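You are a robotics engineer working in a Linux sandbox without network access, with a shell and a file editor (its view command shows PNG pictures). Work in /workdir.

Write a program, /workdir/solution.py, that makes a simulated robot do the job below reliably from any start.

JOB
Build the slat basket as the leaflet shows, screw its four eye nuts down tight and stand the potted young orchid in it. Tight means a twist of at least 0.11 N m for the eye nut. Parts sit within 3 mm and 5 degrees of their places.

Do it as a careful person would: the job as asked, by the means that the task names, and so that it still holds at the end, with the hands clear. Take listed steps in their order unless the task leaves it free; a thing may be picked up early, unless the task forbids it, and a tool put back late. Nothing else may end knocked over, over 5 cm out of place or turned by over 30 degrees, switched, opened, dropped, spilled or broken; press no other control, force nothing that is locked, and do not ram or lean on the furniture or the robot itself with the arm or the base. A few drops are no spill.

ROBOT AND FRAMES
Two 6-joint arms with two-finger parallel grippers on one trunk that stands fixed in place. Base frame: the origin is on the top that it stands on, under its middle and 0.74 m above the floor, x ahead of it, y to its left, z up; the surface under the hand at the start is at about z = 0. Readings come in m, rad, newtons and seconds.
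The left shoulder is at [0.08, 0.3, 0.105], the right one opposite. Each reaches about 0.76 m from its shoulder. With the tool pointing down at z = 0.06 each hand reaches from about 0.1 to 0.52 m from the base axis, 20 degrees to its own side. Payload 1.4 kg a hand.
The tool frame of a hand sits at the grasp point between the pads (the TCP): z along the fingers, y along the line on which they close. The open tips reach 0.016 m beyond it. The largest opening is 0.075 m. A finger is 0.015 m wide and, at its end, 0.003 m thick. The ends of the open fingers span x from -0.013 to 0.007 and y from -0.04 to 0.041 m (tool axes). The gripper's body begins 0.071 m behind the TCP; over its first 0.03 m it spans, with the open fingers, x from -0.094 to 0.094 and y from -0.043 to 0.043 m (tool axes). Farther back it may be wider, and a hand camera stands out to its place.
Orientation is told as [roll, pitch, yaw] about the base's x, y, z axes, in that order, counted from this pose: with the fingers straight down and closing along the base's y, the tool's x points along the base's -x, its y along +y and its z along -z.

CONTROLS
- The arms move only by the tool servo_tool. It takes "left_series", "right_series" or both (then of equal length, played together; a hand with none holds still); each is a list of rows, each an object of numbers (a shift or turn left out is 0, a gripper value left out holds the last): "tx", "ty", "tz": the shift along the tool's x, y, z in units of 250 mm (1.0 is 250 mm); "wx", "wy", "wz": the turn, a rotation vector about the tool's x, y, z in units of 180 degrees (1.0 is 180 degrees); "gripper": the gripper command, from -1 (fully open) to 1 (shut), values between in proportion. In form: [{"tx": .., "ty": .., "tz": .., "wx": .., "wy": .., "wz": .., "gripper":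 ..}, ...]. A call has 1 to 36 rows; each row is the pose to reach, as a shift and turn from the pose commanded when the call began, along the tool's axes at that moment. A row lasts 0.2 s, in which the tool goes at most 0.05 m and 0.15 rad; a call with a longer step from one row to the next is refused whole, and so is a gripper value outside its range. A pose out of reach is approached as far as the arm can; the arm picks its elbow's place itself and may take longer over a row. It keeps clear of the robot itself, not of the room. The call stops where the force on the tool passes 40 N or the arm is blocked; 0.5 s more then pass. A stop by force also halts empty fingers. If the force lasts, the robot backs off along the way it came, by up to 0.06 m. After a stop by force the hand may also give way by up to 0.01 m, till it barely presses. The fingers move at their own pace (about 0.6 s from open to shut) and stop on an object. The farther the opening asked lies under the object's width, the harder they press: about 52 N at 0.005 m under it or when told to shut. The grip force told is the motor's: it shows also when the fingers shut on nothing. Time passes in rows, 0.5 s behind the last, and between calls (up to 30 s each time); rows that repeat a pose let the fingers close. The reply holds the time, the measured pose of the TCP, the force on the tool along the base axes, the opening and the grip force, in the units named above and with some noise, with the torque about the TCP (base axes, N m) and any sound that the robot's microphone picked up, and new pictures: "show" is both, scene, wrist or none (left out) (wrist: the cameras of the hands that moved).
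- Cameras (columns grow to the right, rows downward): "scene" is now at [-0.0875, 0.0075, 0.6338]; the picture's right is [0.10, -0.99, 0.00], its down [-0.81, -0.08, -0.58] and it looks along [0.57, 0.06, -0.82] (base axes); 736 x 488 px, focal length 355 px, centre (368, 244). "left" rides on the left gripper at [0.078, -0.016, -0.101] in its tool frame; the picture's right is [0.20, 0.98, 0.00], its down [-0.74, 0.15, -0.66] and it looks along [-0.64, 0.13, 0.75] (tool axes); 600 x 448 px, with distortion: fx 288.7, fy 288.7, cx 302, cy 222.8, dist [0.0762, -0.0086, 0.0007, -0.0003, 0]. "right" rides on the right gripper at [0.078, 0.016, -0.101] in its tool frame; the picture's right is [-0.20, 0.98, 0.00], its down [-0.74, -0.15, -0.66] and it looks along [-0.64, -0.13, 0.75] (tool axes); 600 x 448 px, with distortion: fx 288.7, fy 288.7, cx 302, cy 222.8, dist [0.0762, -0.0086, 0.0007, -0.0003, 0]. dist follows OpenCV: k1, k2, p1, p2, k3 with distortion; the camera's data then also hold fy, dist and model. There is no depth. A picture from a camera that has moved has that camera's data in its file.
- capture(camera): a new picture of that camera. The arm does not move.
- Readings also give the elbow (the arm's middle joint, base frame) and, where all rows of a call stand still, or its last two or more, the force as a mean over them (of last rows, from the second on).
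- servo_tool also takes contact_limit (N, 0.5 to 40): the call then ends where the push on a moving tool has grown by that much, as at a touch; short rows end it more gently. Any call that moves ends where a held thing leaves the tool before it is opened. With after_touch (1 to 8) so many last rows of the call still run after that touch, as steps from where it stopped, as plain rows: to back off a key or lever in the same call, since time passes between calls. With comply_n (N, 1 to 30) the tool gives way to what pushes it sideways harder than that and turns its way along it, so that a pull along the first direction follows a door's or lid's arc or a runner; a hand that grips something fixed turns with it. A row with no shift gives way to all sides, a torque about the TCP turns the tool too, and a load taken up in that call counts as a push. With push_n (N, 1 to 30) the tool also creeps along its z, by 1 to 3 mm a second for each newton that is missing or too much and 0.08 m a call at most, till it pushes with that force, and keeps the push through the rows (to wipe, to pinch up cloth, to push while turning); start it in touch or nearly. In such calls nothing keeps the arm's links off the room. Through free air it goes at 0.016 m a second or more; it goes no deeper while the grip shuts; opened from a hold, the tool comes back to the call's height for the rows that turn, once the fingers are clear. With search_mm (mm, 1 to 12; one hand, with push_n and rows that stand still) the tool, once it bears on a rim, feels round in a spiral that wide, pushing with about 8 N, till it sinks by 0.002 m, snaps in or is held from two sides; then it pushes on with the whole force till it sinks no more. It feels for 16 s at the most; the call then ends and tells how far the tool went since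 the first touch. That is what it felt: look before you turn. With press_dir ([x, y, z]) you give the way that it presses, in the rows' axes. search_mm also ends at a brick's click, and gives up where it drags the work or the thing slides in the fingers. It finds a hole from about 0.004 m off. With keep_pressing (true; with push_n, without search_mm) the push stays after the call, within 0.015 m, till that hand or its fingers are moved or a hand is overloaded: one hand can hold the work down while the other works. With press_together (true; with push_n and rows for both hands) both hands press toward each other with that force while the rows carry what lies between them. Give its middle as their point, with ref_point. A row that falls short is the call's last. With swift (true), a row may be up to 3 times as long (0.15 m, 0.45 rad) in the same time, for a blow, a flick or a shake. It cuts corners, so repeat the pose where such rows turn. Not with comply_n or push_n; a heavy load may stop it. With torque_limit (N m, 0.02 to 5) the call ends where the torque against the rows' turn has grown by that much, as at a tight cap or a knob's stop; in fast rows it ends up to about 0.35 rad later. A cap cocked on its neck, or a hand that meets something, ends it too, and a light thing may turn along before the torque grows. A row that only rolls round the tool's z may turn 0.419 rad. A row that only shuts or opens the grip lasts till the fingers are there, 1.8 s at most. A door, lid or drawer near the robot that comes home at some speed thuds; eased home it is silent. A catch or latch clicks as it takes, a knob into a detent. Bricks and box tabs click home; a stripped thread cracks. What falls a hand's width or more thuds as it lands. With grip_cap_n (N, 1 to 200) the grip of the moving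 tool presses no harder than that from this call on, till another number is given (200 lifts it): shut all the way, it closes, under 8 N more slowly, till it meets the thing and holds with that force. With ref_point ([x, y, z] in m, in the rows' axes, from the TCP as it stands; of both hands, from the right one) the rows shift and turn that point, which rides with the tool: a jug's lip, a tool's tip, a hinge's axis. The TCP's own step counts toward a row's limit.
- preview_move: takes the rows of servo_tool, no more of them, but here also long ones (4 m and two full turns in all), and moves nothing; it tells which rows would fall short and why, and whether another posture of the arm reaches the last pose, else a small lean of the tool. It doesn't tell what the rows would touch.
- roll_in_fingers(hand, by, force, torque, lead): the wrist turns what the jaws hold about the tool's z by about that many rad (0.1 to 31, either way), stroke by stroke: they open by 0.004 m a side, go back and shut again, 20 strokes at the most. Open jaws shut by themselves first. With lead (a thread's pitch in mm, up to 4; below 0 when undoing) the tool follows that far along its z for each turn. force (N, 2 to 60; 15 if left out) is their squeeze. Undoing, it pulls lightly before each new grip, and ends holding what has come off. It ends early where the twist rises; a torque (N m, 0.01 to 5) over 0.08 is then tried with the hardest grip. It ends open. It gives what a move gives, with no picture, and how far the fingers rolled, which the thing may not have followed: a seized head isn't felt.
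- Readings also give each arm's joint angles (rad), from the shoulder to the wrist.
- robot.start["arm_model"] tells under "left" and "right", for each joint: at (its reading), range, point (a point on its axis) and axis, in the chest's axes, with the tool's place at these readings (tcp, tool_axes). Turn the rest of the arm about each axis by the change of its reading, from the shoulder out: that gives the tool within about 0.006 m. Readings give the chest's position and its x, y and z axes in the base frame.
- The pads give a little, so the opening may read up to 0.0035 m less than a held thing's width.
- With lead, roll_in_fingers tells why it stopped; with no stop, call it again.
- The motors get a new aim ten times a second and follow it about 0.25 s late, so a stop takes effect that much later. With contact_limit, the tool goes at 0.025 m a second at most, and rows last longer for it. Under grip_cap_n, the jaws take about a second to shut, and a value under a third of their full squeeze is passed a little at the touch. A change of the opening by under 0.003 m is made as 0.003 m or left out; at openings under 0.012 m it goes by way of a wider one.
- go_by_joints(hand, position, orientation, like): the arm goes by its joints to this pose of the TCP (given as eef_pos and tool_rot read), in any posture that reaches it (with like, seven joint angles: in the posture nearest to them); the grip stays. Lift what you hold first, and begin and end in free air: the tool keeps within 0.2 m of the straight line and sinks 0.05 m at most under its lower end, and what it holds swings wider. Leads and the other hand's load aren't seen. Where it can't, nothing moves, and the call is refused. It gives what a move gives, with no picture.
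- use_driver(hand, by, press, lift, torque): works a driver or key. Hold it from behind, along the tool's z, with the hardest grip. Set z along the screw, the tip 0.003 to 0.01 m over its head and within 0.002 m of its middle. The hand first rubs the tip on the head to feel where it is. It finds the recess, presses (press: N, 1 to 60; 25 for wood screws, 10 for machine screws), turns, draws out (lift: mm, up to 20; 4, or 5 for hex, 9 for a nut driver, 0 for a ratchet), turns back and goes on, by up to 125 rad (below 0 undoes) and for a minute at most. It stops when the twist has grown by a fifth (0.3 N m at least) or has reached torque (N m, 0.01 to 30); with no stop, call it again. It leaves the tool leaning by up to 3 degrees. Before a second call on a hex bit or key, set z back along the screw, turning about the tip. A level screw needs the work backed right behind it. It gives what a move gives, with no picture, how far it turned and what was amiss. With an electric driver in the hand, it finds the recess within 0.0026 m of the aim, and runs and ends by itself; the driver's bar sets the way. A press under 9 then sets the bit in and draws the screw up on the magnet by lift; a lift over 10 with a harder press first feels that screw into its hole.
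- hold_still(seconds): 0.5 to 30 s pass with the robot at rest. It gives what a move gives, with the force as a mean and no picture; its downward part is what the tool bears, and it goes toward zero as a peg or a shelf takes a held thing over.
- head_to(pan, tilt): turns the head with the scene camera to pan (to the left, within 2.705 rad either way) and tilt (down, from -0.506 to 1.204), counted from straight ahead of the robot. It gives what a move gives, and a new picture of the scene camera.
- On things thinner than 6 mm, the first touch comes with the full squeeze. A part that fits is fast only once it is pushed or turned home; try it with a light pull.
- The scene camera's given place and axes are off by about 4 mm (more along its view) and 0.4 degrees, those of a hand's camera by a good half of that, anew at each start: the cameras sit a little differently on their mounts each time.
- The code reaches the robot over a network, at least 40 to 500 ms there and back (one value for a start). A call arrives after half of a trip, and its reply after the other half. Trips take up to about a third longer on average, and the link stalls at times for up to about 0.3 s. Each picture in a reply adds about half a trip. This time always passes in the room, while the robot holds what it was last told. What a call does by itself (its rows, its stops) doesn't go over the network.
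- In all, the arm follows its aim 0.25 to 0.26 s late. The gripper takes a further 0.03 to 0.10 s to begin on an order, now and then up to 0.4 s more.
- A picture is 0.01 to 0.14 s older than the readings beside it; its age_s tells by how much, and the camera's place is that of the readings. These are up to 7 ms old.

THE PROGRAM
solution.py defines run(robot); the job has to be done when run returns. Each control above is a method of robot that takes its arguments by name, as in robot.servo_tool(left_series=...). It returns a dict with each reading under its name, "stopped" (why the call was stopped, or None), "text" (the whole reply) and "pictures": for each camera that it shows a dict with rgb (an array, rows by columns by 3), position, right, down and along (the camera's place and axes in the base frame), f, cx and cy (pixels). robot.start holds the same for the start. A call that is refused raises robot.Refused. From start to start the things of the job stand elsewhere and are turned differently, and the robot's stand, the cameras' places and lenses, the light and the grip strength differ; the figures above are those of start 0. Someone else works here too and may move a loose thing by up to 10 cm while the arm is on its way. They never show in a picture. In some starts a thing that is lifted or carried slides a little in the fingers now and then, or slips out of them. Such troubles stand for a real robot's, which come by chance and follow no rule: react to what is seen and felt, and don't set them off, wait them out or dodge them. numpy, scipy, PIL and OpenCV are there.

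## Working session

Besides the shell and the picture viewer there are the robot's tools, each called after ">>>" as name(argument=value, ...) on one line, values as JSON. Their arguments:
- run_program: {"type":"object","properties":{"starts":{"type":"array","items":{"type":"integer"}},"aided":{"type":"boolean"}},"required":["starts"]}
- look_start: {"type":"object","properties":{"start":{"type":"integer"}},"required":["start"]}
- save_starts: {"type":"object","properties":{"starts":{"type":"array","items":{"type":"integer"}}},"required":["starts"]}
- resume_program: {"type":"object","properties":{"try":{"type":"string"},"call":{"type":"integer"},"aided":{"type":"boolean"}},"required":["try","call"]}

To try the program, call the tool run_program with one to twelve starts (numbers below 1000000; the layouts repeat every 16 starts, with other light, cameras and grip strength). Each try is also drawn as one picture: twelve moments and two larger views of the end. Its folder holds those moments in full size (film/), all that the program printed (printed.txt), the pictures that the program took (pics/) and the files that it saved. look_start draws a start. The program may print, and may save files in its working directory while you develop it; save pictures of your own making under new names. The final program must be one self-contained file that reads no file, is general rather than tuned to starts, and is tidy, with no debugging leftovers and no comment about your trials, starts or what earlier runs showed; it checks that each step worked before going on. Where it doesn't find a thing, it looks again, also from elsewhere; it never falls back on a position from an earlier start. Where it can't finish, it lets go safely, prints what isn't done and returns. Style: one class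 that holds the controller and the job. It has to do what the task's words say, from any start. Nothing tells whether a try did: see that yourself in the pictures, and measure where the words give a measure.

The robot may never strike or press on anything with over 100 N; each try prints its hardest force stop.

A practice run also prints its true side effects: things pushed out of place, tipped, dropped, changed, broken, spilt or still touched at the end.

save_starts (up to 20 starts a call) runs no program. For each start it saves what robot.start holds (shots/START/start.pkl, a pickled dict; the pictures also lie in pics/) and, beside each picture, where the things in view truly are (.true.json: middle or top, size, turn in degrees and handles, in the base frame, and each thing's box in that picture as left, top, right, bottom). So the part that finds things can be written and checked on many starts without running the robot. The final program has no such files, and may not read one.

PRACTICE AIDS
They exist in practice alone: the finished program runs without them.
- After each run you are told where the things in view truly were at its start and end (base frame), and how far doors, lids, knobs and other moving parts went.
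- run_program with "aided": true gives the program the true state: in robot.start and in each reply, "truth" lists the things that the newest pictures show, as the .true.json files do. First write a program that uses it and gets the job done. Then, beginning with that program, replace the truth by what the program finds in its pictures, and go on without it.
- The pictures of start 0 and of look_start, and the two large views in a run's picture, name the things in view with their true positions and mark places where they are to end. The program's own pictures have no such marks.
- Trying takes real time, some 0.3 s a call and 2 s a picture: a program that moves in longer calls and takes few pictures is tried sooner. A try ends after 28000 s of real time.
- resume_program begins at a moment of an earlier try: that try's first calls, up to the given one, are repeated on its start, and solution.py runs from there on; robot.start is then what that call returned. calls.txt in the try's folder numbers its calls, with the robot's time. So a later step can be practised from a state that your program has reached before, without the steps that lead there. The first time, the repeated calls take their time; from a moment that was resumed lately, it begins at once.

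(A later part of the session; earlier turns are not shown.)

```bash
cd /workdir; cat src/m_arm.py src/n_world.py
```

```text
class BasketBuilder:
    """Controls both arms and does the job."""

    def __init__(self, robot):
        self.robot = robot
        self.reply = robot.start
        self.arms = {hand: arm_geometry(robot.start, hand) for hand in HANDS}
        for hand, arm in self.arms.items():
            arm.shift, arm.errors, arm.doubt = np.zeros(3), np.zeros(len(ERROR_SIZES)), np.diag(ERROR_SIZES ** 2)
            arm.aim = self.read_pose(hand)
            arm.mount = inv(arm.aim) @ picture_pose(robot.start['pictures'][hand])
            arm.sightings, arm.stands, arm.shunned, arm.calibrated = [], [], [], False
            arm.load, arm.parked, arm.rests = None, False, 1
        self.basket = SimpleNamespace(form=FLOOR, shape=FLOOR.shape, pose=None, seats=[], nuts=[])
        self.parts, self.unused = [], dict(COUNTS)
        self.fixtures, self.site, self.sited = np.zeros(GRID.shape[:2], np.float32), None, False

    # ------------------------------------------------------------ readings and calibration

    def call(self, control, **arguments):
        self.reply = {**self.reply, 'pictures': {}, **getattr(self.robot, control)(**arguments)}
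        return self.reply

    def read_pose(self, hand):
        rotation = Rotation.from_euler('xyz', self.reply[hand + '_tool_rot']).as_matrix() @ DOWN
        return frame(rotation, self.reply[hand + '_eef_pos'] + self.arms[hand].shift)

    def angles(self, hand):
        arm = self.arms[hand]
        return true_angles(arm, inverse(arm, self.read_pose(hand))[0], arm.errors)

    def tool(self, hand):
        """Where the tool is, as far as the calibration tells."""
        return forward(self.arms[hand], self.angles(hand))[0]

    def opening(self, hand):
        return self.reply[hand + '_grip_width']

    def motor_angles(self, hand, angles):
        """What the motors have to read for the joints to be at these angles."""
        arm = self.arms[hand]
        read = np.array(angles, float)
        for _ in range(3):
            read = read + angles - true_angles(arm, read, arm.errors)
        return read

    def look(self, hand):
        """The hand camera's view, from the last reply if that holds one."""
        if hand not in self.reply.get('pictures', {}):
            self.call('capture', camera=hand)
        arm, picture = self.arms[hand], self.reply['pictures'][hand]
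        read = inverse(arm, frame(EYE, arm.shift) @ picture_pose(picture) @ inv(arm.mount))[0]
        view = make_view(picture, camera_pose(arm, read, arm.errors))
        view.hand, view.read = hand, read
        view.tool = forward(arm, true_angles(arm, read, arm.errors))[0]
        for side in (-1, 1):
            finger = (FINGER + [0, self.opening(hand) / 2 + 0.001, 0]) * [1, side, 1]
            cover(view, place(view.tool, finger), 3)
        cover(view, place(view.tool, RAIL), 5)
        return view

    def seen_doubt(self, view, pose, doubt):
        """Covariance of where a thing of known pose appears, owing to the arm's play and to this
        doubt about its errors."""
        arm = self.arms[view.hand]
        relative = inv(view.pose) @ pose
        slopes = np.array([offset(pose, camera_pose(arm, view.read, arm.errors + 1e-4 * one) @ relative)
                           for one in np.eye(len(ERROR_SIZES))]).T / 1e-4
        play = slopes[:, :6] * PLAY
        return slopes @ doubt @ slopes.T + play @ play.T + spread(0.001, 0.001, 0.0002, 0.0002)

    def learn_errors(self, view, fit):
        """Take in a sighting of the basket; solve anew for the arm's errors and for where the basket
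        stood in each round of sightings."""
        arm, count = self.arms[view.hand], len(ERROR_SIZES)
        noise = self.seen_doubt(view, fit.pose, 0 * arm.doubt) + inv(fit.information + inv(spread(0.1, 0.1, 0.1, 0.1)))
        arm.sightings.append((view.read, inv(view.pose) @ fit.pose, np.linalg.cholesky(inv(noise)).T, len(arm.stands) - 1))
        read, seen, weight, which = (np.array(column) for column in zip(*arm.sightings))
        guesses = np.r_[0 * ERROR_SIZES, np.ravel(arm.stands)]
        sizes = np.r_[ERROR_SIZES, [0.008, 0.008, 0.02] * len(arm.stands)]

        def misfit(scaled):
            values = guesses + sizes * scaled
            poses = camera_pose(arm, read, values[:count]) @ seen
            due = values[count:].reshape(-1, 3)[which]
            steps = np.c_[rotvec(poses[:, :3, :3] @ about(2, -due[:, 2])), poses[:, :3, 3] - due * [1, 1, 0]]
            steps = np.einsum('nij,nj->ni', weight, steps)
            return np.r_[(steps / (1 + (steps ** 2).sum(1, keepdims=True) / 30) ** 0.25).ravel(), scaled]

        result = least_squares(misfit, np.r_[arm.errors / ERROR_SIZES, np.zeros(len(sizes) - count)], max_nfev=25)
        values = guesses + sizes * result.x
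        arm.errors, arm.limits = values[:count], arm.ranges + values[:6, None]
        arm.doubt = (inv(result.jac.T @ result.jac) * np.outer(sizes, sizes))[:count, :count]
        self.basket.pose = flat(*values[-3:])

    # ------------------------------------------------------------ moving

    def servo(self, hand, poses, opening=None, after=0, look=False, free=False, **options):
        """Play these poses (as the motors read them), one a row, and change the opening after so many.
        In free air the place where the tool comes to rest tells its aim. True if nothing stopped it."""
        arm = self.arms[hand]
        for begin in range(0, len(poses), 36):
            part, rows = poses[begin:begin + 36], []
            for number, step in enumerate(inv(arm.aim) @ np.array(part), begin):
                values = np.r_[step[:3, 3] / 0.25, rotvec(step[:3, :3]) / np.pi].round(7)
                rows.append(dict(zip(('tx', 'ty', 'tz', 'wx', 'wy', 'wz'), values.tolist())))
                if opening is not None and number >= after:
                    rows[-1]['gripper'] = float(np.clip(1 - 2 * opening / WIDEST, -1, 1))
            show = 'wrist' if look and begin + 36 >= len(poses) else 'none'
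            reply = self.call('servo_tool', **{hand + '_series': rows}, show=show, **options)
            if reply['stopped'] or 'out of reach' in reply['text']:
                arm.aim, arm.rests = self.read_pose(hand), 0
                return False
            arm.aim = part[-1]
        if free:
            arm.rests += 1
            arm.aim = nudge(arm.aim, offset(arm.aim, self.read_pose(hand)) / min(arm.rests, 12))
        return True

    def set_opening(self, hand, opening, **options):
        self.servo(hand, [self.arms[hand].aim] * 3, opening, **options)

    def rows_along(self, hand, angles, pace, start):
        """Rows from a pose (as read) through these joint angles, spaced by the pace (1 is the fastest)."""
        arm = self.arms[hand]
        read = np.vstack([inverse(arm, start)[0], self.motor_angles(hand, angles)])
        fine = np.vstack([np.linspace(a, b, 20, endpoint=False) for a, b in zip(read, read[1:])] + [read[-1:]])
        poses = forward(arm, fine)[0]
        turns = norm(rotvec(poses[1:, :3, :3] @ np.swapaxes(poses[:-1, :3, :3], 1, 2)), axis=1)
        effort = np.maximum(norm(np.diff(poses[:, :3, 3], axis=0), axis=1) / 0.045, turns / 0.135)
        effort = np.r_[0, np.cumsum(effort / np.repeat(np.broadcast_to(pace, len(angles)), 20) + 1e-9)]
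        marks = np.linspace(0, effort[-1], int(effort[-1]) + 2)[1:]
        return list(forward(arm, np.array([np.interp(marks, effort, joint) for joint in fine.T]).T)[0])

    def line(self, hand, goal):
        """Joint angles along the straight way to a pose."""
        start = self.tool(hand)
        step = offset(start, goal)
        count = 1 + int(max(norm(step[:3]) / 0.1, norm(step[3:]) / 0.01))
        angles, margins = inverse(self.arms[hand], nudge(start, np.arange(1, count + 1)[:, None] / count * step))
        if margins.min() < -0.03:
            raise Setback('a pose is out of reach')
        return angles

    def move(self, hand, goal, pace=0.4, **options):
        """Go straight to a pose in free air and come to rest there."""
        rows = self.rows_along(hand, self.line(hand, goal), pace, self.arms[hand].aim)
        self.arrive(hand, rows + rows[-1:], **options)

    def arrive(self, hand, rows, **options):
        arrived = self.servo(hand, rows, free=True, **options)
        self.check_load(hand)
        if not arrived:
            self.arms[hand].shunned.append(rows[-1])
            raise Setback('the arm was stopped on its way')

    def glide(self, hand, goal, pace, **options):
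        """Go straight to a pose, keeping the tool's present lag behind its aim. True if nothing stopped it."""
        start = self.read_pose(hand)
        lag = offset(start, self.arms[hand].aim)
        rows = self.rows_along(hand, self.line(hand, goal), pace, start)
        return self.servo(hand, [nudge(row, lag) for row in rows], **options)

    def settle(self, hand, goal, within, tries):
        """Take out what is left of the way to a pose."""
        for _ in range(tries):
            miss = offset(self.tool(hand), goal)
            if norm(miss[3:5]) < within and abs(miss[5]) < 2 * within and norm(miss[:3]) < 0.01:
                return
            self.glide(hand, goal, 0.3)

    def lower(self, hand, goal, beyond, pace, limit, **options):
        """Go down to a pose and a little beyond it, till something is touched. How far above the pose that is."""
        gap = np.inf
        for _ in range(4):
            untouched = self.glide(hand, raised(goal, -beyond), pace, contact_limit=limit, **options)
            before, gap = gap, self.tool(hand)[2, 3] - goal[2, 3]
            if untouched or gap < 0.0015 or before - gap < 0.001:
                break
        return gap

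    def press(self, hand, goal):
        """Go down to a pose, or bear lightly on what is met before it, and take a picture."""
        gap = self.lower(hand, goal, 0, 0.07, 5)
        self.servo(hand, [raised(self.arms[hand].aim, -0.0012 * (gap > 0.002))], look=True)

    def check_load(self, hand):
        load = self.arms[hand].load
        if load and not -0.004 < self.opening(hand) - load.form.width < 0.004:
            self.arms[hand].load = None
            raise Setback(f'the {load.form.kind} is not in the fingers')
    # ------------------------------------------------------------ finding things

    def things(self, but=None):
        """The basket and the loose parts, as far as they stand on the table."""
        loads = [but, *(arm.load for arm in self.arms.values())]
        return [thing for thing in (self.basket, *self.parts)
                if thing.pose is not None and all(thing is not load for load in loads)]

    def forget(self, thing):
        self.parts = [part for part in self.parts if part is not thing]

    def missing(self, kind):
        return self.unused[kind] - sum(part.form.kind == kind for part in self.parts)

    def hide_robot(self, view):
        """Mark what the head's column and the arms hide from a camera."""
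        if not view.hand:
            cover(view, np.vstack([end + 0.04 * BALL for end in np.array([(0, 0, 0), (-0.1, 0, 0.35)])]), 2)
        for hand, arm in self.arms.items():
            if hand != view.hand:
                tool, joints = forward(arm, self.angles(hand))
                cover(view, np.vstack([arm.base + z * UP + 0.048 * BALL for z in (0, 0.095)]), 2)
            if not view.hand:
                for ends in zip(joints, joints[1:]):
                    cover(view, np.vstack([end + 0.045 * BALL for end in ends]), 2)
                cover(view, place(tool, np.vstack([PALM, FINGER_EDGES])), 2)

    def within_reach(self):
        nearest = np.min([norm(GRID - arm.base, axis=2) for arm in self.arms.values()], axis=0)
        return (nearest < 0.68) & (GRID[..., 0] > -0.1)

    def find_basket(self, view):
        """The basket's pose as this view shows it, or None. Its last known place is tried first."""
        basket = self.basket

        def guesses():
            if basket.pose is not None:
                yield [basket.pose]
            level = FLOOR_TOP + LAYER * len(basket.seats) / 4
            for foot in sightings(view, FLOOR.patch, ANY, level, self.within_reach(), 5):
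                yield [foot @ flat(0, 0, quarter * np.pi / 2) for quarter in range(4 if basket.seats else 2)]

        for poses in guesses():
            fits = [locate(view, basket.shape, pose, spread(0.01, 0.08, 0.008, 0.001)) for pose in poses]
            best = max(filter(None, fits), key=merit, default=None)
            if best and merit(best) > FOUND:
                return grounded(best.pose)
        return None

    def find_parts(self, view):
        """Add the loose parts that this view shows to those already known."""
        def hide(thing):
            for piece in thing.shape.pieces:
                cover(view, place(thing.pose, piece), 1)

        for thing in self.things():
            hide(thing)
        for kind, forms in FORMS.items():
            if self.missing(kind) > 0:
                form = forms[0]
                feet = sightings(view, form.patch, form.colour, form.level, self.within_reach(), self.missing(kind) + 4)
                found = filter(None, (identify(view, forms, foot) for foot in feet))
                for part in sorted(found, key=lambda part: -part.merit):
                    alone = all(apart(part.pose, thing.pose) > 0.015 for thing in self.things())
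                    if alone and self.missing(kind) > 0 and part.merit > FOUND:
                        self.parts.append(part)
                        hide(part)

    def scene_view(self, pan, tilt):
        picture = self.call('head_to', pan=pan, tilt=tilt)['pictures']['scene']
        view = make_view(picture, picture_pose(picture))
        self.hide_robot(view)
        return view

    def may_be_there(self, view, part):
        """Whether a known part is hidden from this view, or seen in its place."""
        others = [(other.shape, other.pose) for other in self.things(but=part)]
        if in_sight(view, place(part.pose, np.vstack(part.shape.pieces)), others).mean() < 0.7:
            return True
        found = identify(view, [part.form], grounded(part.pose @ inv(part.form.rest)))
        return bool(found) and found.merit > FOUND and apart(found.pose, part.pose) < 0.02

    def survey(self):
        """Find the basket, the loose parts and whatever else stands on the table."""
        for hand in HANDS:
            self.park(hand)
        for pan, tilt in ((0.0, 1.0), (0.3, 0.85), (-0.3, 1.15)):
            view = self.scene_view(pan, tilt)
            pose = self.find_basket(view)
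            if pose is not None:
                break
        else:
            raise Setback('the basket is not to be seen')
        self.basket.pose, self.site = pose, pose if self.sited else self.site
        self.parts = [part for part in self.parts if self.may_be_there(view, part)]
        self.find_parts(view)
        self.fixtures = fixtures(view)
        for hand in HANDS:
            if any(self.missing(kind) for kind in COUNTS):
                self.search(hand)

    def search(self, hand):
        """Look for the parts that are still missing with a hand's camera, all round its arm."""
        arm = self.arms[hand]
        self.calibrate(hand)
        for swing in np.sign(arm.base[1]) * np.array([-0.5, 0.3, 1.1, -1.2]):
            reach, lean = np.meshgrid([0.16, 0.22, 0.28], [0, 0.3, -0.3])
            poses = flat(*arm.base[:2], swing) @ frame(about(1, -lean.ravel()) @ DOWN, np.outer(reach, EYE[0]) + 0.16 * UP)
            costs = self.rate(hand, poses, WIDEST, self.field())
            if costs.min() < 4 and any(self.missing(kind) for kind in COUNTS):
                self.travel(hand, poses[costs.argmin()], WIDEST, look=True)
                view = self.look(hand)
                self.hide_robot(view)
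                self.find_parts(view)

    def sight(self, view, thing, side, yaw):
        """The fit of a thing in a hand's view, within these errors of its known pose; or None."""
        arm = self.arms[view.hand]
        others = [(other.shape, other.pose) for other in self.things(but=thing)
                  if other.form.kind in ('floor', 'orchid') and apart(other.pose, thing.pose) < 0.2]
        if arm.load:
            others.append((arm.load.shape, view.tool @ arm.load.held))
        doubt = self.seen_doubt(view, thing.pose, arm.doubt) + spread(0.003, yaw, side, 0.001)
        fit = locate(view, thing.shape, thing.pose, doubt, others)
        return fit if fit and merit(fit) > 1.3 else None

    def sight_load(self, view):
        """Find out how the load sits in the fingers."""
        self.check_load(view.hand)
        load = self.arms[view.hand].load
        axes = np.kron(np.eye(2), view.tool[:3, :3])
        doubt = axes @ np.diag(np.square(load.form.play)) @ axes.T
        for start, widen in ((load.taken, 1), (load.held, 1 if load.form.kind == 'nut' else 16)):
            fit = locate(view, load.shape, view.tool @ start, widen * doubt)
            if fit:
                load.held = inv(view.tool) @ fit.pose
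                return True
        return False

    def calibrate(self, hand):
        """Learn an arm's errors by looking at the basket from postures as unlike as can be. The arm's
        foot is then taken to stand so that it sees the basket where the other cameras do."""
        arm, basket = self.arms[hand], self.basket
        if arm.calibrated:
            return
        bearing = np.arctan2(*(basket.pose[:2, 3] - arm.base[:2])[::-1])
        yaw, tilt, lean, back, height = np.array(list(itertools.product(
            bearing + np.arange(-3, 4) * 0.45, (0, 0.3, 0.6), (-0.35, 0, 0.35), (-0.02, 0.06, 0.14, 0.22), (0.145, 0.18)))).T
        poses = flat(*basket.pose[:2, 3], yaw) @ frame(about(1, -tilt) @ about(0, lean) @ DOWN, np.c_[-back, 0 * back, height])
        middles = place(inv(poses @ arm.mount), basket.pose[None, :3, 3] + FLOOR_TOP * UP)[:, 0]
        costs = self.rate(hand, poses, WIDEST, self.field()) + 8 * norm(middles, axis=1)
        costs[(abs(middles[:, :2]) > middles[:, 2:] * [0.5, 0.45]).any(1)] = np.inf
        angles, unlike = inverse(arm, poses)[0], np.full(len(poses), 1.5)
        arm.stands.append([*basket.pose[:2, 3], yaw_of(basket.pose)])
        first, wanted, seen = basket.pose, 3 if len(arm.sightings) > 3 else 5, 0
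        for _ in range(wanted + 2):
            best = (costs - 2 * unlike).argmin()
            if seen == wanted or costs[best] > 12:
                break
            unlike, costs[best] = np.minimum(unlike, norm((angles - angles[best]) * [2, 2, 2, 2, 2, 1], axis=1)), np.inf
            self.travel(hand, poses[best], WIDEST, look=True)
            view = self.look(hand)
            fit = self.sight(view, basket, 0.003 if seen else 0.008, 0.02)
            if fit:
                self.learn_errors(view, fit)
                seen += 1
        if seen < 3:
            raise Setback('the basket is not where it was seen')
        shift = first[:3, 3] - basket.pose[:3, 3]
        arm.base, arm.shift, arm.calibrated = arm.base + shift, arm.shift + shift, True
        arm.aim, basket.pose = frame(EYE, shift) @ arm.aim, frame(EYE, shift) @ basket.pose
```

```bash
cd /workdir; cat src/p_job.py
```

```text
    # ------------------------------------------------------------ picking up and putting down

    def take(self, hand, thing, grip):
        """Grip a thing and lift it a little. False if it doesn't lie as it was thought to."""
        form = thing.form
        hold, side, yaw = form.grips[grip], 0.009, 0.1
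        self.travel(hand, raised(thing.pose @ hold, form.hovers[0]), form.opening, look=True)
        for hover in form.hovers[1:] + form.hovers[-1:] * 3:
            view, expected = self.look(hand), thing.pose
            fit = self.sight(view, thing, side, yaw)
            if not fit:
                self.find_again(view, thing)
                return False
            thing.pose, side, yaw = fit.pose, 0.002, 0.03
            if self.turned_over(view, thing) or apart(fit.pose, expected) > 0.03:
                return False
            miss = offset(self.tool(hand), raised(thing.pose @ hold, hover))
            if norm(miss[3:]) < 0.01 and norm(miss[:3]) < 0.15:
                break
            self.move(hand, raised(thing.pose @ hold, hover), look=True)
        self.grasp(hand, thing, grip)
        return True

    def grasp(self, hand, thing, grip):
        """From just above a thing, grip it and lift it a little."""
        arm, form = self.arms[hand], thing.form
        goal = thing.pose @ form.grips[grip]
        self.move(hand, raised(goal, 0.013))
        self.settle(hand, raised(goal, 0.013), 0.0012, 2)
        gap = self.lower(hand, goal, 0.003, 0.05, 3) if form.touch else self.lower(hand, goal, 0, 0.12, 8)
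        if gap > 0.004:
            arm.shunned.append(goal)
            raise Setback(f'the fingers met something at the {form.kind}')
        self.set_opening(hand, 0, grip_cap_n=form.squeeze)
        self.forget(thing)
        arm.load, thing.grip = thing, grip
        thing.held = thing.taken = gripped(form, inv(self.tool(hand)) @ thing.pose)
        self.check_load(hand)
        self.move(hand, raised(goal, min(form.hovers[0], 0.035)), look=True)
        self.sight_load(self.look(hand))

    def turned_over(self, view, thing):
        """Whether a slat's holes show that it lies on another face than was thought; it is then noted so."""
        darkness = holes_show(view, thing.pose) if 'slat' in thing.form.kind else None
        if darkness is None or (darkness < 0.35) == bool(thing.form.becomes):
            return False
        foot = grounded(thing.pose @ inv(thing.form.rest))
        thing.form = FORMS[thing.form.kind][int(darkness < 0.35)]
        thing.pose = foot @ thing.form.rest
        return True

    def find_again(self, view, thing):
        """Look for a part, which isn't where it was expected, in the rest of the hand's view."""
        count = len(self.parts)
        self.forget(thing)
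        if thing is not self.basket:
            self.hide_robot(view)
            self.find_parts(view)
        if thing is self.basket or len(self.parts) < count:
            raise Setback(f'the {thing.form.kind} is not where it was seen')

    def pick_up(self, choices):
        """Take up the easiest of the things that a function lists, and tell with which hand."""
        for _ in range(6):
            if not choices():
                raise Setback('a part is not to be found')
            hand, thing, grip = self.choose_grip(choices())
            if not self.arms[hand].calibrated:
                self.calibrate(hand)
            elif self.take(hand, thing, grip):
                return hand
        raise Setback('a part could not be picked up')

    def lay(self, hand, pose):
        """Set the load down on the table in this pose and let it go."""
        load = self.arms[hand].load
        self.travel(hand, raised(pose @ inv(load.held), 0.03), look=True)
        self.sight_load(self.look(hand))
        goal = pose @ inv(load.held)
        self.move(hand, raised(goal, 0.007))
        if self.lower(hand, goal, 0.005, 0.04, 3) > 0.005:
            raise Setback(f'something lies under the {load.form.kind}')
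        self.let_go(hand, load.form.opening)

    def let_go(self, hand, opening):
        self.check_load(hand)
        self.set_opening(hand, opening)
        self.arms[hand].load = None

    def put_down(self, hand):
        """Put the load where it is out of the way and easy to go on with."""
        part = self.arms[hand].load
        form, foot, release = self.choose_spot(hand)
        self.lay(hand, release)
        part.form, part.pose = form, foot @ form.rest
        if part is not self.basket:
            self.parts.append(part)

    # ------------------------------------------------------------ the steps of the job

    def set_up_floor(self):
        """Clear a site that both arms reach and stand the basket's floor on it."""
        basket = self.basket
        if self.site is None:
            self.site = self.choose_site()
        turned = abs(wrap(yaw_of(self.site) - yaw_of(basket.pose), np.pi))
        if apart(self.site, basket.pose) < 0.012 and turned < 0.15:
            self.site, self.sited = basket.pose, True
        elif self.in_the_way(self.site):
            self.put_down(self.pick_up(lambda: self.in_the_way(self.site)))
        else:
            hand = self.pick_up(lambda: [basket])
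            way = self.choose_way(hand, 'floor')
            if not way:
                return self.put_down(hand)
            self.lay(hand, self.site @ way[1])
            basket.pose = self.site @ way[1]
            for arm in self.arms.values():
                arm.calibrated = False
            self.calibrate(hand)

    def add(self, kind):
        """Bring a part into the basket, or a step nearer to that."""
        hand = self.pick_up(lambda: [part for part in self.parts if part.form.kind == kind])
        way = self.choose_way(hand, kind)
        if not way:
            return self.put_down(hand)
        {'nut': self.mount_nut, 'orchid': self.stand_orchid}.get(kind, self.thread_slat)(hand, *way)
        self.unused[kind] -= 1
        self.basket.shape = basket_shape(self.basket.seats, self.basket.nuts)

    def compare(self, hand, doubt=0.002):
        """Find the load and the basket in the hand's view. Tells the basket's pose as seen, and the load's in its frame."""
        view = self.look(hand)
        self.sight_load(view)
        fit = self.sight(view, self.basket, doubt, 10 * doubt)
        if not fit:
            raise Setback('the basket is not where it was seen')
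        self.site = self.basket.pose = grounded(fit.pose)
        return fit.pose, inv(fit.pose) @ view.tool @ self.arms[hand].load.held

    def bring_over(self, hand, pose, within=0.002):
        """Carry the load to a pose in the basket's frame, and tell the basket's pose as seen from there."""
        load = self.arms[hand].load
        self.travel(hand, self.basket.pose @ raised(pose, 0.004) @ inv(load.held), look=True)
        for doubt in (0.006, 0.002, 0.002):
            basket, found = self.compare(hand, doubt)
            miss = offset(found, pose)
            if norm(miss[3:5]) < within and norm(miss[:3]) < 0.03:
                break
            self.move(hand, basket @ pose @ inv(load.held), look=True)
        return basket

    def onto_rods(self, hand, pose, holes, entered, tries):
        """Lower the load, which has holes in its underside, onto the rods' tips until they have entered
        to under a height. Its pose (in the basket's frame) has these holes on the table. Tells the
        basket's pose, or None if they don't enter."""
        arm = self.arms[hand]
        basket = self.bring_over(hand, raised(pose, ROD_TOP + 0.007))

        def over(height):
            return basket @ raised(pose, height) @ inv(arm.load.held)

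        for _ in range(tries):
            self.settle(hand, over(ROD_TOP + 0.003), 0.0005, 3)
            self.press(hand, over(ROD_TOP - 0.009))
            basket, found = self.compare(hand)
            misses = place(found, holes) - place(pose, holes)
            if misses[:, 2].max() < entered and norm(misses[:, :2], axis=1).max() < 0.0025:
                return basket
            self.glide(hand, raised(self.tool(hand), ROD_TOP + 0.005 - misses[:, 2].min()), 0.2)
        return None

    def thread_slat(self, hand, seat, pose):
        """Slide the held slat down two rods into its seat."""
        load, holes = self.arms[hand].load, np.array([(-SPAN, 0, -LAYER), (SPAN, 0, -LAYER)]) / 2
        basket = self.onto_rods(hand, raised(pose, LAYER / 2 - pose[2, 3]), holes, ROD_TOP - 0.004, 8)
        if basket is None:
            raise Setback('the slat does not go onto the rods')
        gap = self.lower(hand, basket @ pose @ inv(load.held), 0, 0.2, 10)
        if gap > 0.004:
            raise Setback('the slat sticks on the rods')
        self.let_go(hand, 0.03)
        self.basket.seats.append(seat)

    def mount_nut(self, hand, rod, pose):
        """Set the held nut on a rod's tip and screw it down."""
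        pose = grounded(pose)
        for _ in range(3):
            self.gauge(hand, flat(-0.018 * np.sign(pose[0, 3]), 0, 0, STACK_TOP) @ pose)
            if self.onto_rods(hand, pose, np.zeros((1, 3)), ROD_TOP - 0.001, 3) is not None:
                self.screw(hand)
                self.basket.nuts.append(rod)
                return
        raise Setback('the nut does not go onto its rod')

    def gauge(self, hand, pose):
        """Stand the held nut on a top slat. A picture tells only on which ray it lies; its height there tells where."""
        arm, nut = self.arms[hand], self.arms[hand].load
        basket = self.bring_over(hand, raised(pose, 0.014), 0.004)
        self.press(hand, basket @ raised(pose, -0.008) @ inv(nut.held))
        basket, found = self.compare(hand)
        eye = place(found @ inv(nut.held), arm.mount[:3, 3])
        ray = found[:3, 3] - eye
        if abs(found[2, 3] - STACK_TOP) < 0.007:
            nut.held = nut.taken = nut.held @ inv(found) @ frame(found[:3, :3], eye + ray * (STACK_TOP - eye[2]) / ray[2])
        self.glide(hand, raised(self.tool(hand), 0.014), 0.2)

    def screw(self, hand):
        """Turn the held nut down by half turns until it is tight. The hand bears on it while it turns,
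        or the basket would turn along."""
        arm, load = self.arms[hand], self.arms[hand].load
        nut = self.tool(hand) @ load.held
        axis, angle, turned, wringing, firm = raised(grounded(nut), nut[2, 3]), 0.0, 0.0, False, 0

        def sweep(begin, end, step, lift=0.0):
            angles = np.linspace(begin, end, 2 + int(abs(end - begin) / step))[1:]
            tools = axis @ flat(0, 0, -angles, lift - (turned + angles) * THREAD / (2 * np.pi)) @ inv(load.held)
            return list(forward(arm, self.motor_angles(hand, inverse(arm, tools)[0]))[0])

        for _ in range(40):
            push = 24 if wringing else 20 if turned > np.pi else 10
            end = angle + 0.12 if wringing else np.pi
            rows = sweep(angle, end, 0.04 if wringing else 0.2 if turned > 8 * np.pi else 0.32)
            rows = [arm.aim] * 2 + rows + rows[-1:] * (3 if wringing else 0)
            seated = not self.servo(hand, rows, push_n=push, **({} if wringing else {'torque_limit': 0.15}))
            self.check_load(hand)
            twist = self.reply[hand + '_wrist_torque'][2]
            angle = end + wrap(yaw_of(axis) - yaw_of(self.tool(hand) @ load.held) - end) if seated else end
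            firm += wringing and twist > 0.75 * TIGHT
            done = wringing and twist > TIGHT or firm > 2
            wringing = seated or twist > TIGHT / 2
            if done or angle > np.pi + (0.3 if wringing else -0.3):
                sunk = 0 if seated else push / STIFFNESS
                arm.aim = raised(arm.aim, -sunk)
                back = [] if done else sweep(angle, angle - np.pi, 0.42)
                self.servo(hand, [raised(arm.aim, sunk)] * 2 + back, 0.038, after=1, swift=True)
                arm.aim, arm.rests = self.read_pose(hand), 1
                if done:
                    arm.load = None
                    return
                angle, turned = angle - np.pi, turned + np.pi
                self.servo(hand, sweep(angle, angle, 1) * 3, 0)
                self.check_load(hand)
            if turned > 22 * np.pi:
                break
        raise Setback('the nut does not come tight')

    def stand_orchid(self, hand, _, pose):
        """Lower the held pot onto the middle of the basket's floor."""
        pot = self.arms[hand].load
        basket = self.bring_over(hand, raised(pose, 0.1))
        for tries_left in (2, 1, 0):
            self.move(hand, basket @ raised(pose, 0.012) @ inv(pot.held), look=True)
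            basket, _ = self.compare(hand)
            goal = basket @ pose @ inv(pot.held)
            self.settle(hand, raised(goal, 0.005), 0.0006, 3)
            if self.lower(hand, goal, 0.005, 0.04, 3) > 0.004:
                raise Setback('something lies under the orchid')
            self.let_go(hand, 0.068)
            self.move(hand, raised(goal, 0.03), look=True)
            view, pot.pose = self.look(hand), basket @ pose
            fits = self.sight(view, pot, 0.002, 0.001), self.sight(view, self.basket, 0.002, 0.02)
            if not all(fits) or apart(fits[0].pose, fits[1].pose) < 0.0018 or not tries_left:
                return
            pot.pose = fits[0].pose
            self.grasp(hand, pot, pot.grip)

    # ------------------------------------------------------------ the whole job

    def next_step(self):
        """What has to be done next, as a method with its arguments; None when all is done."""
        if not self.sited:
            return self.set_up_floor,
        if len(self.basket.seats) < 8:
            return self.add, layer_kind(len(self.basket.seats) // 2)
        return next(((self.add, kind) for kind in ('nut', 'orchid') if self.unused[kind]), None)

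    def empty_hands(self):
        for hand, arm in self.arms.items():
            if arm.load:
                self.put_down(hand)
            elif self.opening(hand) < FLOOR.opening:
                self.set_opening(hand, FLOOR.opening)

    def build(self):
        upset, idle = True, 0
        while idle < PATIENCE:
            state = self.sited, dict(self.unused)
            try:
                if upset:
                    self.empty_hands()
                    self.survey()
                upset, step = False, self.next_step()
                if not step:
                    break
                step[0](*step[1:])
            except (Setback, self.robot.Refused, ValueError, cv2.error) as trouble:
                print(f'Setback: {trouble}.')
                upset = True
            idle = idle + 1 if state == (self.sited, self.unused) else 0
        for hand in HANDS:
            self.park(hand)


def run(robot):
    BasketBuilder(robot).build()
```

```bash
cd /workdir; cat src/o_plan.py; cat dev/tr.py; cat tmp/lg
```

```text
    # ------------------------------------------------------------ finding room

    def field(self, things=None, table=0.0, extra=()):
        """Height maps of the fixtures, the robot's feet and these things, grown by each of the margins."""
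        heights = np.maximum(self.fixtures, np.float32(table))
        for x, top in ((0, 0.12), (-0.03, 0.22), (-0.06, 0.6)):  # the head's column leans back
            stamp(heights, 0.04 * BALL + (x, 0, top))
        for arm in self.arms.values():
            stamp(heights, arm.base + 0.055 * BALL + 0.1 * UP)
            stamp(heights, arm.base + BALL * [0.055, 0.15, 0.006])
        things = self.things() if things is None else things
        for shape, pose in [*((thing.shape, thing.pose) for thing in things), *extra]:
            for piece in shape.pieces:
                stamp(heights, place(pose, piece))
        return [cv2.dilate(heights + np.float32(margin) * (heights > 0), disc(margin)) for margin in MARGINS]

    def crowding(self, hand, angles, opening, field, load=None):
        """The cost of how near hand, arm and load come to other things in these postures."""
        tool, joints = forward(self.arms[hand], angles)
        carried = [PALM] + [(FINGER_EDGES + [0, opening / 2, 0]) * [1, side, 1] for side in (-1, 1)]
        if load:
            carried.append(place(load.held, np.vstack(load.shape.pieces)))
        links = (joints[:, 1:, None] + 0.045 * BALL[8:]).reshape(len(angles), 18, 3)
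        return closeness(np.concatenate([place(tool, np.vstack(carried)), links], axis=1), field)

    def rate(self, hand, poses, opening=0.0, field=None):
        """The cost of tool poses: for being near the arm's limits or near a pose that has failed, for
        folding the arm tightly, and for being crowded. It is infinite out of reach."""
        arm = self.arms[hand]
        angles, margins = inverse(arm, poses)
        reached = margins > 0.05
        costs = np.where(reached, 0.08 / np.maximum(margins, 0.05) + 15 * np.maximum(angles[..., 2] - 2.35, 0), np.inf)
        for failed in arm.shunned:
            costs += 4 * (norm((poses - failed) * [1, 1, 1, 6], axis=(-2, -1)) < 0.45)
        if field is not None:
            costs[reached] += self.crowding(hand, angles[reached], opening, field)
        return costs

    def ladder(self, hand, pose):
        """Heights and joint angles of steps up from a pose, with the tool leaned outward and drawn in
        no more than its reach demands."""
        arm = self.arms[hand]
        outward = unit((pose[:3, 3] - arm.base) * [1, 1, 0])
        lean, draw = (values.ravel() for values in np.meshgrid(np.arange(0, 1, 0.04), np.arange(0, 0.3, 0.01)))
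        heights, rungs = [pose[2, 3]], [inverse(arm, pose)[0]]
        for lift in np.arange(0.02, 0.3 - pose[2, 3], 0.02):
            steps = np.c_[np.outer(lean, np.cross(outward, UP)), lift * UP - np.outer(draw, outward)]
            angles, margins = inverse(arm, nudge(pose, steps))
            costs = np.where(margins > 0.03, lean + 6 * draw, np.inf)
            if np.isfinite(costs.min()):
                heights.append(pose[2, 3] + lift)
                rungs.append(angles[costs.argmin()])
        return np.array(heights), np.array(rungs)

    def travel(self, hand, goal, opening=None, look=False):
        """Go to a pose, or with None to the parking posture, as low as whatever stands in between allows."""
        arm = self.arms[hand]
        if goal is not None:
            self.park(HANDS[hand == HANDS[0]])
        parking = np.ones(1), PARKED[None]
        ladders = (self.ladder(hand, self.tool(hand)) if self.tool(hand)[2, 3] < 0.3 else (np.ones(1), self.angles(hand)[None]),
                   parking if goal is None else self.ladder(hand, goal))
        field, ways = self.field(table=0.001), []
        for height in np.arange(0.04, 0.32, 0.02):
            up, down = (rungs[:np.searchsorted(heights, height) + 1] for heights, rungs in ladders)
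            across = np.linspace(up[-1], down[-1], 40)
            costs = self.crowding(hand, across, max(self.opening(hand), opening or 0), field, arm.load)
            ways.append((costs.max() + 4 * costs.mean() + 2 * height, up[1:], across[-1:], down[-2::-1]))
        _, up, across, down = min(ways, key=lambda way: way[0])
        pace = np.r_[[0.7] * len(up), 1, [0.7] * len(down)]
        rows = self.rows_along(hand, np.vstack([up, across, down]), pace, arm.aim)
        arm.parked = False
        self.arrive(hand, rows + rows[-1:] * look, opening=opening, after=len(rows) // 2, look=look)
        arm.parked = goal is None

    def park(self, hand):
        if not self.arms[hand].parked:
            self.travel(hand, None)

    # ------------------------------------------------------------ choosing

    def ways(self, kind):
        """The places that a thing of this kind can take next, and for each the poses that it has to pass."""
        if kind == 'floor':
            return [None, None], np.array([self.site @ flat(0, 0, flip, [0, 0.03]) for flip in (0, np.pi)])
        places, poses = zip(*ways_in(kind, self.basket.seats, self.basket.nuts))
        return places, self.site @ np.array(poses)

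    def way_costs(self, hand, holds, poses, opening, field):
        """The cost of each way for each hold."""
        return self.rate(hand, poses @ inv(holds)[:, None, None], opening, field).mean(2)

    def grip_costs(self, form, poses, field):
        """By hand, pose and grip: the cost of picking a thing up there, and of getting it to its place from that hold."""
        costs, beside = [], self.field([part for part in self.parts if part.form is not form])
        for hand in HANDS:
            after = np.where(form.fit, 0.0, DETOUR)
            if form.becomes:
                after += DETOUR
            else:
                way = self.way_costs(hand, form.holds[form.fit], self.ways(form.kind)[1], form.width + 0.012, beside)
                after[form.fit] = np.minimum(way.min(1), DETOUR)
            tools = poses[:, None] @ form.grips
            costs.append(after + form.costs + 0.3 * self.arms[hand].parked + self.rate(hand, tools, form.opening, field)
                         + self.rate(hand, raised(tools, form.hovers[0])) / 2)
        return np.array(costs)

    def choose_grip(self, things):
        """The hand, thing and grip that cost least. If all are hemmed in, a neighbour of theirs is chosen."""
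        neighbours = [part for part in self.parts if 0 < min(apart(part.pose, thing.pose) for thing in things) < 0.16]
        for group in (things, neighbours):
            costs = np.array([self.best_grip(thing) for thing in group]).reshape(-1, 3)
            if costs[:, 0].min(initial=np.inf) < BLOCKED:
                best = costs[:, 0].argmin()
                return HANDS[int(costs[best, 1])], group[best], int(costs[best, 2])
        raise Setback(f'there is no way to grip the {things[0].form.kind}')

    def best_grip(self, thing):
        costs = self.grip_costs(thing.form, thing.pose[None], self.field(self.things(but=thing)))[:, 0]
        return costs.min(), *np.unravel_index(costs.argmin(), costs.shape)

    def choose_way(self, hand, kind):
        """The place that the load is to take and its pose there (in the site's frame); None if it
        isn't of this kind, or if the hand can't get it there from this hold."""
        load = self.arms[hand].load
        if load.form.kind != kind or load.form.becomes or not load.form.fit[load.grip]:
            return None
        places, poses = self.ways(load.form.kind)
        costs = self.way_costs(hand, load.held[None], poses, load.form.width + 0.012, self.field(self.parts))[0]
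        return (places[costs.argmin()], inv(self.site) @ poses[costs.argmin(), 0]) if costs.min() < 2 * DETOUR else None

    def choose_spot(self, hand):
        """A clear spot for the load from which it is easy to go on: the form it will rest in, its
        foot, and its pose as it is let go."""
        load, rng = self.arms[hand].load, np.random.default_rng(0)
        tipped = load.form.becomes and load.form.fit[load.grip]
        form, releases = (load.form.becomes, load.form.release) if tipped else (load.form, load.form.rest[None])
        field = self.field(extra=[] if self.sited else [(basket_shape(list(itertools.product(range(4), (-1, 1)))), self.site)])
        feet = flat(*rng.uniform((0.05, -0.55, 0), (0.55, 0.55, 2 * np.pi), (4000, 3)).T)
        costs = 2 * closeness(place(feet @ form.rest, np.vstack(form.shape.pieces)), field)
        costs += np.where(apart(feet, load.pose) < 0.12, 3, apart(feet, self.tool(hand)))
        feet, costs = feet[costs < 12], costs[costs < 12]
        tools = feet[:, None] @ releases @ inv(load.held)
        putting = self.rate(hand, tools, load.form.opening, field) + self.rate(hand, raised(tools, 0.03)) / 2
        costs += putting.min(1)
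        few = np.argsort(costs + rng.uniform(0, 3, len(costs)))[:200]
        costs = costs[few] + self.grip_costs(form, feet[few] @ form.rest, field).min((0, 2))
        if not costs.min(initial=np.inf) < BLOCKED + DETOUR:
            raise Setback(f'there is no room for the {form.kind}')
        best = few[costs.argmin()]
        return form, feet[best], feet[best] @ releases[putting[best].argmin()]

    def in_the_way(self, site):
        """The parts that lie where the basket would stand."""
        def near(part):
            points = place(inv(site) @ part.pose, np.vstack(part.shape.pieces))
            return (abs(points[:, :2]).max(1) < LENGTH / 2 + (0.05 if part.form.kind == 'orchid' else 0.022)).any()
        return [] if apart(site, self.basket.pose) == 0 else [part for part in self.parts if near(part)]

    def choose_site(self):
        """Where to build: there the arms reach all seats and rods well, and little has to be moved."""
        x, y, yaw = (values.ravel() for values in np.meshgrid(
            np.arange(0.2, 0.29, 0.015), np.arange(-0.12, 0.13, 0.03), np.arange(0, np.pi, np.pi / 12)))
        sites, field = np.concatenate([self.basket.pose[None], flat(x, y, yaw)]), self.field([])
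        costs = np.r_[0, np.full(len(x), 3.0)] + closeness(place(sites, np.vstack(FLOOR.shape.pieces)), field)
        for kind, (form, *_) in reversed(FORMS.items()):
            ways, holds = ways_in(kind, [], []), form.holds[form.fit & (form.costs < 0.2)]
            holds = holds[np.unique(holds[:, :3, 2].round(2), axis=0, return_index=True)[1]]
            for spot in {spot for spot, _ in ways}:
                poses = np.array([poses for where, poses in ways if where == spot][::1 + (len(ways) > 20)])
                tools = sites[:, None, None, None] @ (poses @ inv(holds)[:, None, None])
                each = np.array([self.rate(hand, tools, form.width, field).mean(3).min((1, 2)) for hand in HANDS])
                costs += np.minimum(each.min(0), 20) + 0.25 * np.minimum(each.max(0), 3)
                sites, costs = sites[costs < costs.min() + 10], costs[costs < costs.min() + 10]
        return min(zip(sites, costs), key=lambda site: site[1] + 1.5 * len(self.in_the_way(site[0])))[0]
"""Tracing harness for development tries."""
from exp import watchdog, quiet, readlog
from dbg import *
import core, sys, time, traceback, functools
ALLF=[f for fs in FORMS.values() for f in fs]+[FLOOR]
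class Pk(pickle.Pickler):
    def persistent_id(s,o):
        for k,f in enumerate(ALLF):
            if o is f: return ('f',k)
            if o is f.shape: return ('s',k)
class Up(pickle.Unpickler):
    def persistent_load(s,p): return ALLF[p[1]] if p[0]=='f' else ALLF[p[1]].shape
def ps(P):
    return '(%.0f,%.0f,%.0f y%.0f t%.0f)'%(*(P[:3,3]*1000),np.degrees(yaw_of(P)),np.degrees(np.arccos(np.clip(abs(P[2,2]),0,1))))
def br(a):
    if isinstance(a,np.ndarray) and a.shape==(4,4): return ps(a)
    if isinstance(a,SimpleNamespace):
        if hasattr(a,'form'): return a.form.kind+('~' if a.form.becomes else '')+(ps(a.pose) if a.pose is not None else '')
        if hasattr(a,'edges') and hasattr(a,'pose'): return show(a)+ps(a.pose)
        if hasattr(a,'rgb'): return 'view'
        return getattr(a,'kind','ns')
    if isinstance(a,(tuple,list)): return '['+' '.join(map(br,a))[:400]+']'
    if isinstance(a,(float,np.floating)): return '%.4f'%a
    if isinstance(a,np.ndarray): return str(a.round(4).ravel()[:6])
    if callable(a): return 'fn'
    return str(a)
class T(BasketBuilder):
    n=0; depth=0; truth=None; notes=()
    def p(s,*a): print('%4d %6.1f'%(s.n,s.reply['time_s']),' '*s.depth+' '.join(map(str,a)))
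    def call(s,control,**kw):
        r=super().call(control,**kw); s.n+=1
        if r.get('truth'): s.truth=r['truth']
        slim={k:v for k,v in r.items() if k not in('pictures','text','arm_model')}
        with open('log.pkl','ab') as f: pickle.dump((s.n,control,{k:v for k,v in kw.items() if 'series' not in k},slim),f)
        h=next((h for h in HANDS if h+'_series' in kw),None)
        if h:
            std=('time_s','left_','right_','chest','head pan')
            ex=[l[:160] for l in r['text'].split('\n') if l and not l.startswith(std) and 'joints allow' not in l and 'picture' not in l]
            rows=kw[h+'_series']
            s.p('.',h[0].upper(),len(rows),{k:v for k,v in kw.items() if 'series' not in k and k!='show'} or '',ps(s.tool(h)),'F',r[h+'_force'],'Tz',r[h+'_wrist_torque'][2],'w',r[h+'_grip_width'],ex or '')
        return r
    def shot(s,view,items,text):
        cv2.imwrite('v%04d_%s.jpg'%(s.n,text.split()[0]),draw(view,items,scale=1.5,text='%d %s'%(s.n,text)),[1,85])
    def true_near(s,kind,pose):
        if not s.truth: return ''
        key={'nut':'eye nut'}.get(kind,kind); c=place(pose,[0,0,0.0183 if kind=='nut' else 0])
        T_=[t for t in s.truth if key in t['name']]
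        if not T_: return ''
        t=min(T_,key=lambda t:norm(c[:2]-t['centre'][:2]))
        return 'TRUE d(%.1f,%.1f) z%.1f yaw%.0f tilt%.0f'%(*(1000*(c[:2]-t['centre'][:2])),1000*t['centre'][2],t['yaw'],t['tilt'])
    def sight(s,view,thing,*a,**k):
        fit=super().sight(view,thing,*a,**k); P=fit.pose if fit else thing.pose
        s.p('sight',thing.form.kind,br(fit),'moved',(offset(thing.pose,P)[3:]*1000).round(1),s.true_near(thing.form.kind,P))
        load=s.arms[view.hand].load
        s.shot(view,[(thing.shape,P)]+([(load.shape,view.tool@load.held)] if load else []),thing.form.kind.split()[-1]+' '+show(fit)); return fit
    def sight_load(s,view):
        load=s.arms[view.hand].load; old=load.held; ok=super().sight_load(view); e=offset(old,load.held)
        s.p('sight_load',bool(ok),np.degrees(e[:3]).round(1),(e[3:]*1000).round(1))
        s.shot(view,[(load.shape,view.tool@load.held)],'load %s'%bool(ok)); return ok
    def find_parts(s,view,*a,**k):
        op=view.open.copy(); r=super().find_parts(view,*a,**k); view=SimpleNamespace(**{**view.__dict__,'open':op})
        s.p('parts',[br(p)+'%.2f'%getattr(p,'merit',0) for p in s.parts],'missing',[s.missing(k) for k in COUNTS])
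        s.shot(view,[(t.shape,t.pose) for t in s.things()],'parts'); return r
    def turned_over(s,view,thing):
        if 'slat' in thing.form.kind: s.p('holes',holes_show(view,thing.pose))
        return super().turned_over(view,thing)
    def dump(s):
        with open('st%04d.pkl'%s.n,'wb') as f: Pk(f).dump({k:({a:b for a,b in v.items() if a!='pictures'} if k=='reply' else v) for k,v in s.__dict__.items() if k!='robot'})
def traced(name):
    f=getattr(BasketBuilder,name)
    @functools.wraps(f)
    def g(s,*a,**k):
        if name in STEP: s.dump()
        s.p('>',name,*map(br,a)); s.depth+=1; t0=time.process_time()
        try: r=f(s,*a,**k)
        except Exception as e:
            if not getattr(e,'told',0):
                e.told=1; s.p('!!',type(e).__name__,str(e)[:300]); s.notes+=('%d %s: %s'%(s.n,name,str(e)[:90]),)
                if not isinstance(e,Setback): traceback.print_exc(file=sys.stdout)
            raise
        finally: s.depth-=1
        if r is not None: s.p('<',name,br(r),'cpu %.1f'%(time.process_time()-t0))
        return r
    setattr(T,name,g)
STEP=('set_up_floor','add','survey','put_down')
for name in STEP+('calibrate','search','take','grasp','lay','choose_site','choose_grip','choose_way','choose_spot','compare','onto_rods','thread_slat','screw','stand_orchid','lower','park','gauge','inspect','find_basket'):
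    if hasattr(BasketBuilder,name): traced(name)
def go(robot,limit=4000):
    watchdog(limit); real=sys.stdout; quiet(); s=T(robot); t0=time.time()
    try: s.build()
    except BaseException: traceback.print_exc(file=sys.stdout); s.notes+=(traceback.format_exc()[-300:],)
    sys.stdout=real; print('calls',s.n,'sim %.0f real %.0f'%(s.reply['time_s'],time.time()-t0),'left',s.unused); print('\n'.join(s.notes[:12]))
def state(f):
    s=BasketBuilder.__new__(BasketBuilder); s.__dict__.update(Up(open(f,'rb')).load()); return s
def view_at(run,n,later=False):
    """State at the step that holds call n (arm errors from the next dump), and that call's view."""
    import glob
    d=glob.glob('/workdir/runs/%s*'%run)[0]; L=readlog(d+'/log.pkl'); S=sorted(glob.glob(d+'/st*.pkl')); at=[int(f[-8:-4]) for f in S]
    k=max(i for i,a in enumerate(at) if a<n); s=state(S[k]); nx=state(S[min(k+1,len(S)-1)])
    for h in HANDS:
        s.arms[h]=nx.arms[h]; s.arms[h].__dict__.setdefault('shift',np.zeros(3)); s.arms[h].__dict__.setdefault('shunned',[]); s.arms[h].load=None
    P=[f for f in sorted(glob.glob(d+'/pics/*.png'),key=lambda f:int(os.path.basename(f).split('_')[0])) if not os.path.basename(f).startswith('000')]
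    C=[e for e in L if e[1] in('head_to','capture') or e[2].get('show')=='wrist']
    i=[e[0] for e in C].index(n); cam=P[i].split('_')[-1][:-4]; pic=load(P[i]); s.reply={**C[i][3],'pictures':{cam:pic}}
    if cam=='scene':
        v=make_view(pic,picture_pose(pic)); s.hide_robot(v)
    else: v=s.look(cam)
    return s,v
#!/bin/bash
# lg run from to [all]
f=$(ls -d /workdir/runs/$1*)/out.txt
awk -v a=$2 -v b=$3 '$1+0>=a && $1+0<=b' $f | grep -v -e '> park' -e 'turned_over' | if [ -z "$4" ]; then grep -v '^ *[0-9]* *[0-9.]*  *\. '; else cat; fi | cut -c1-${W:-210}
```

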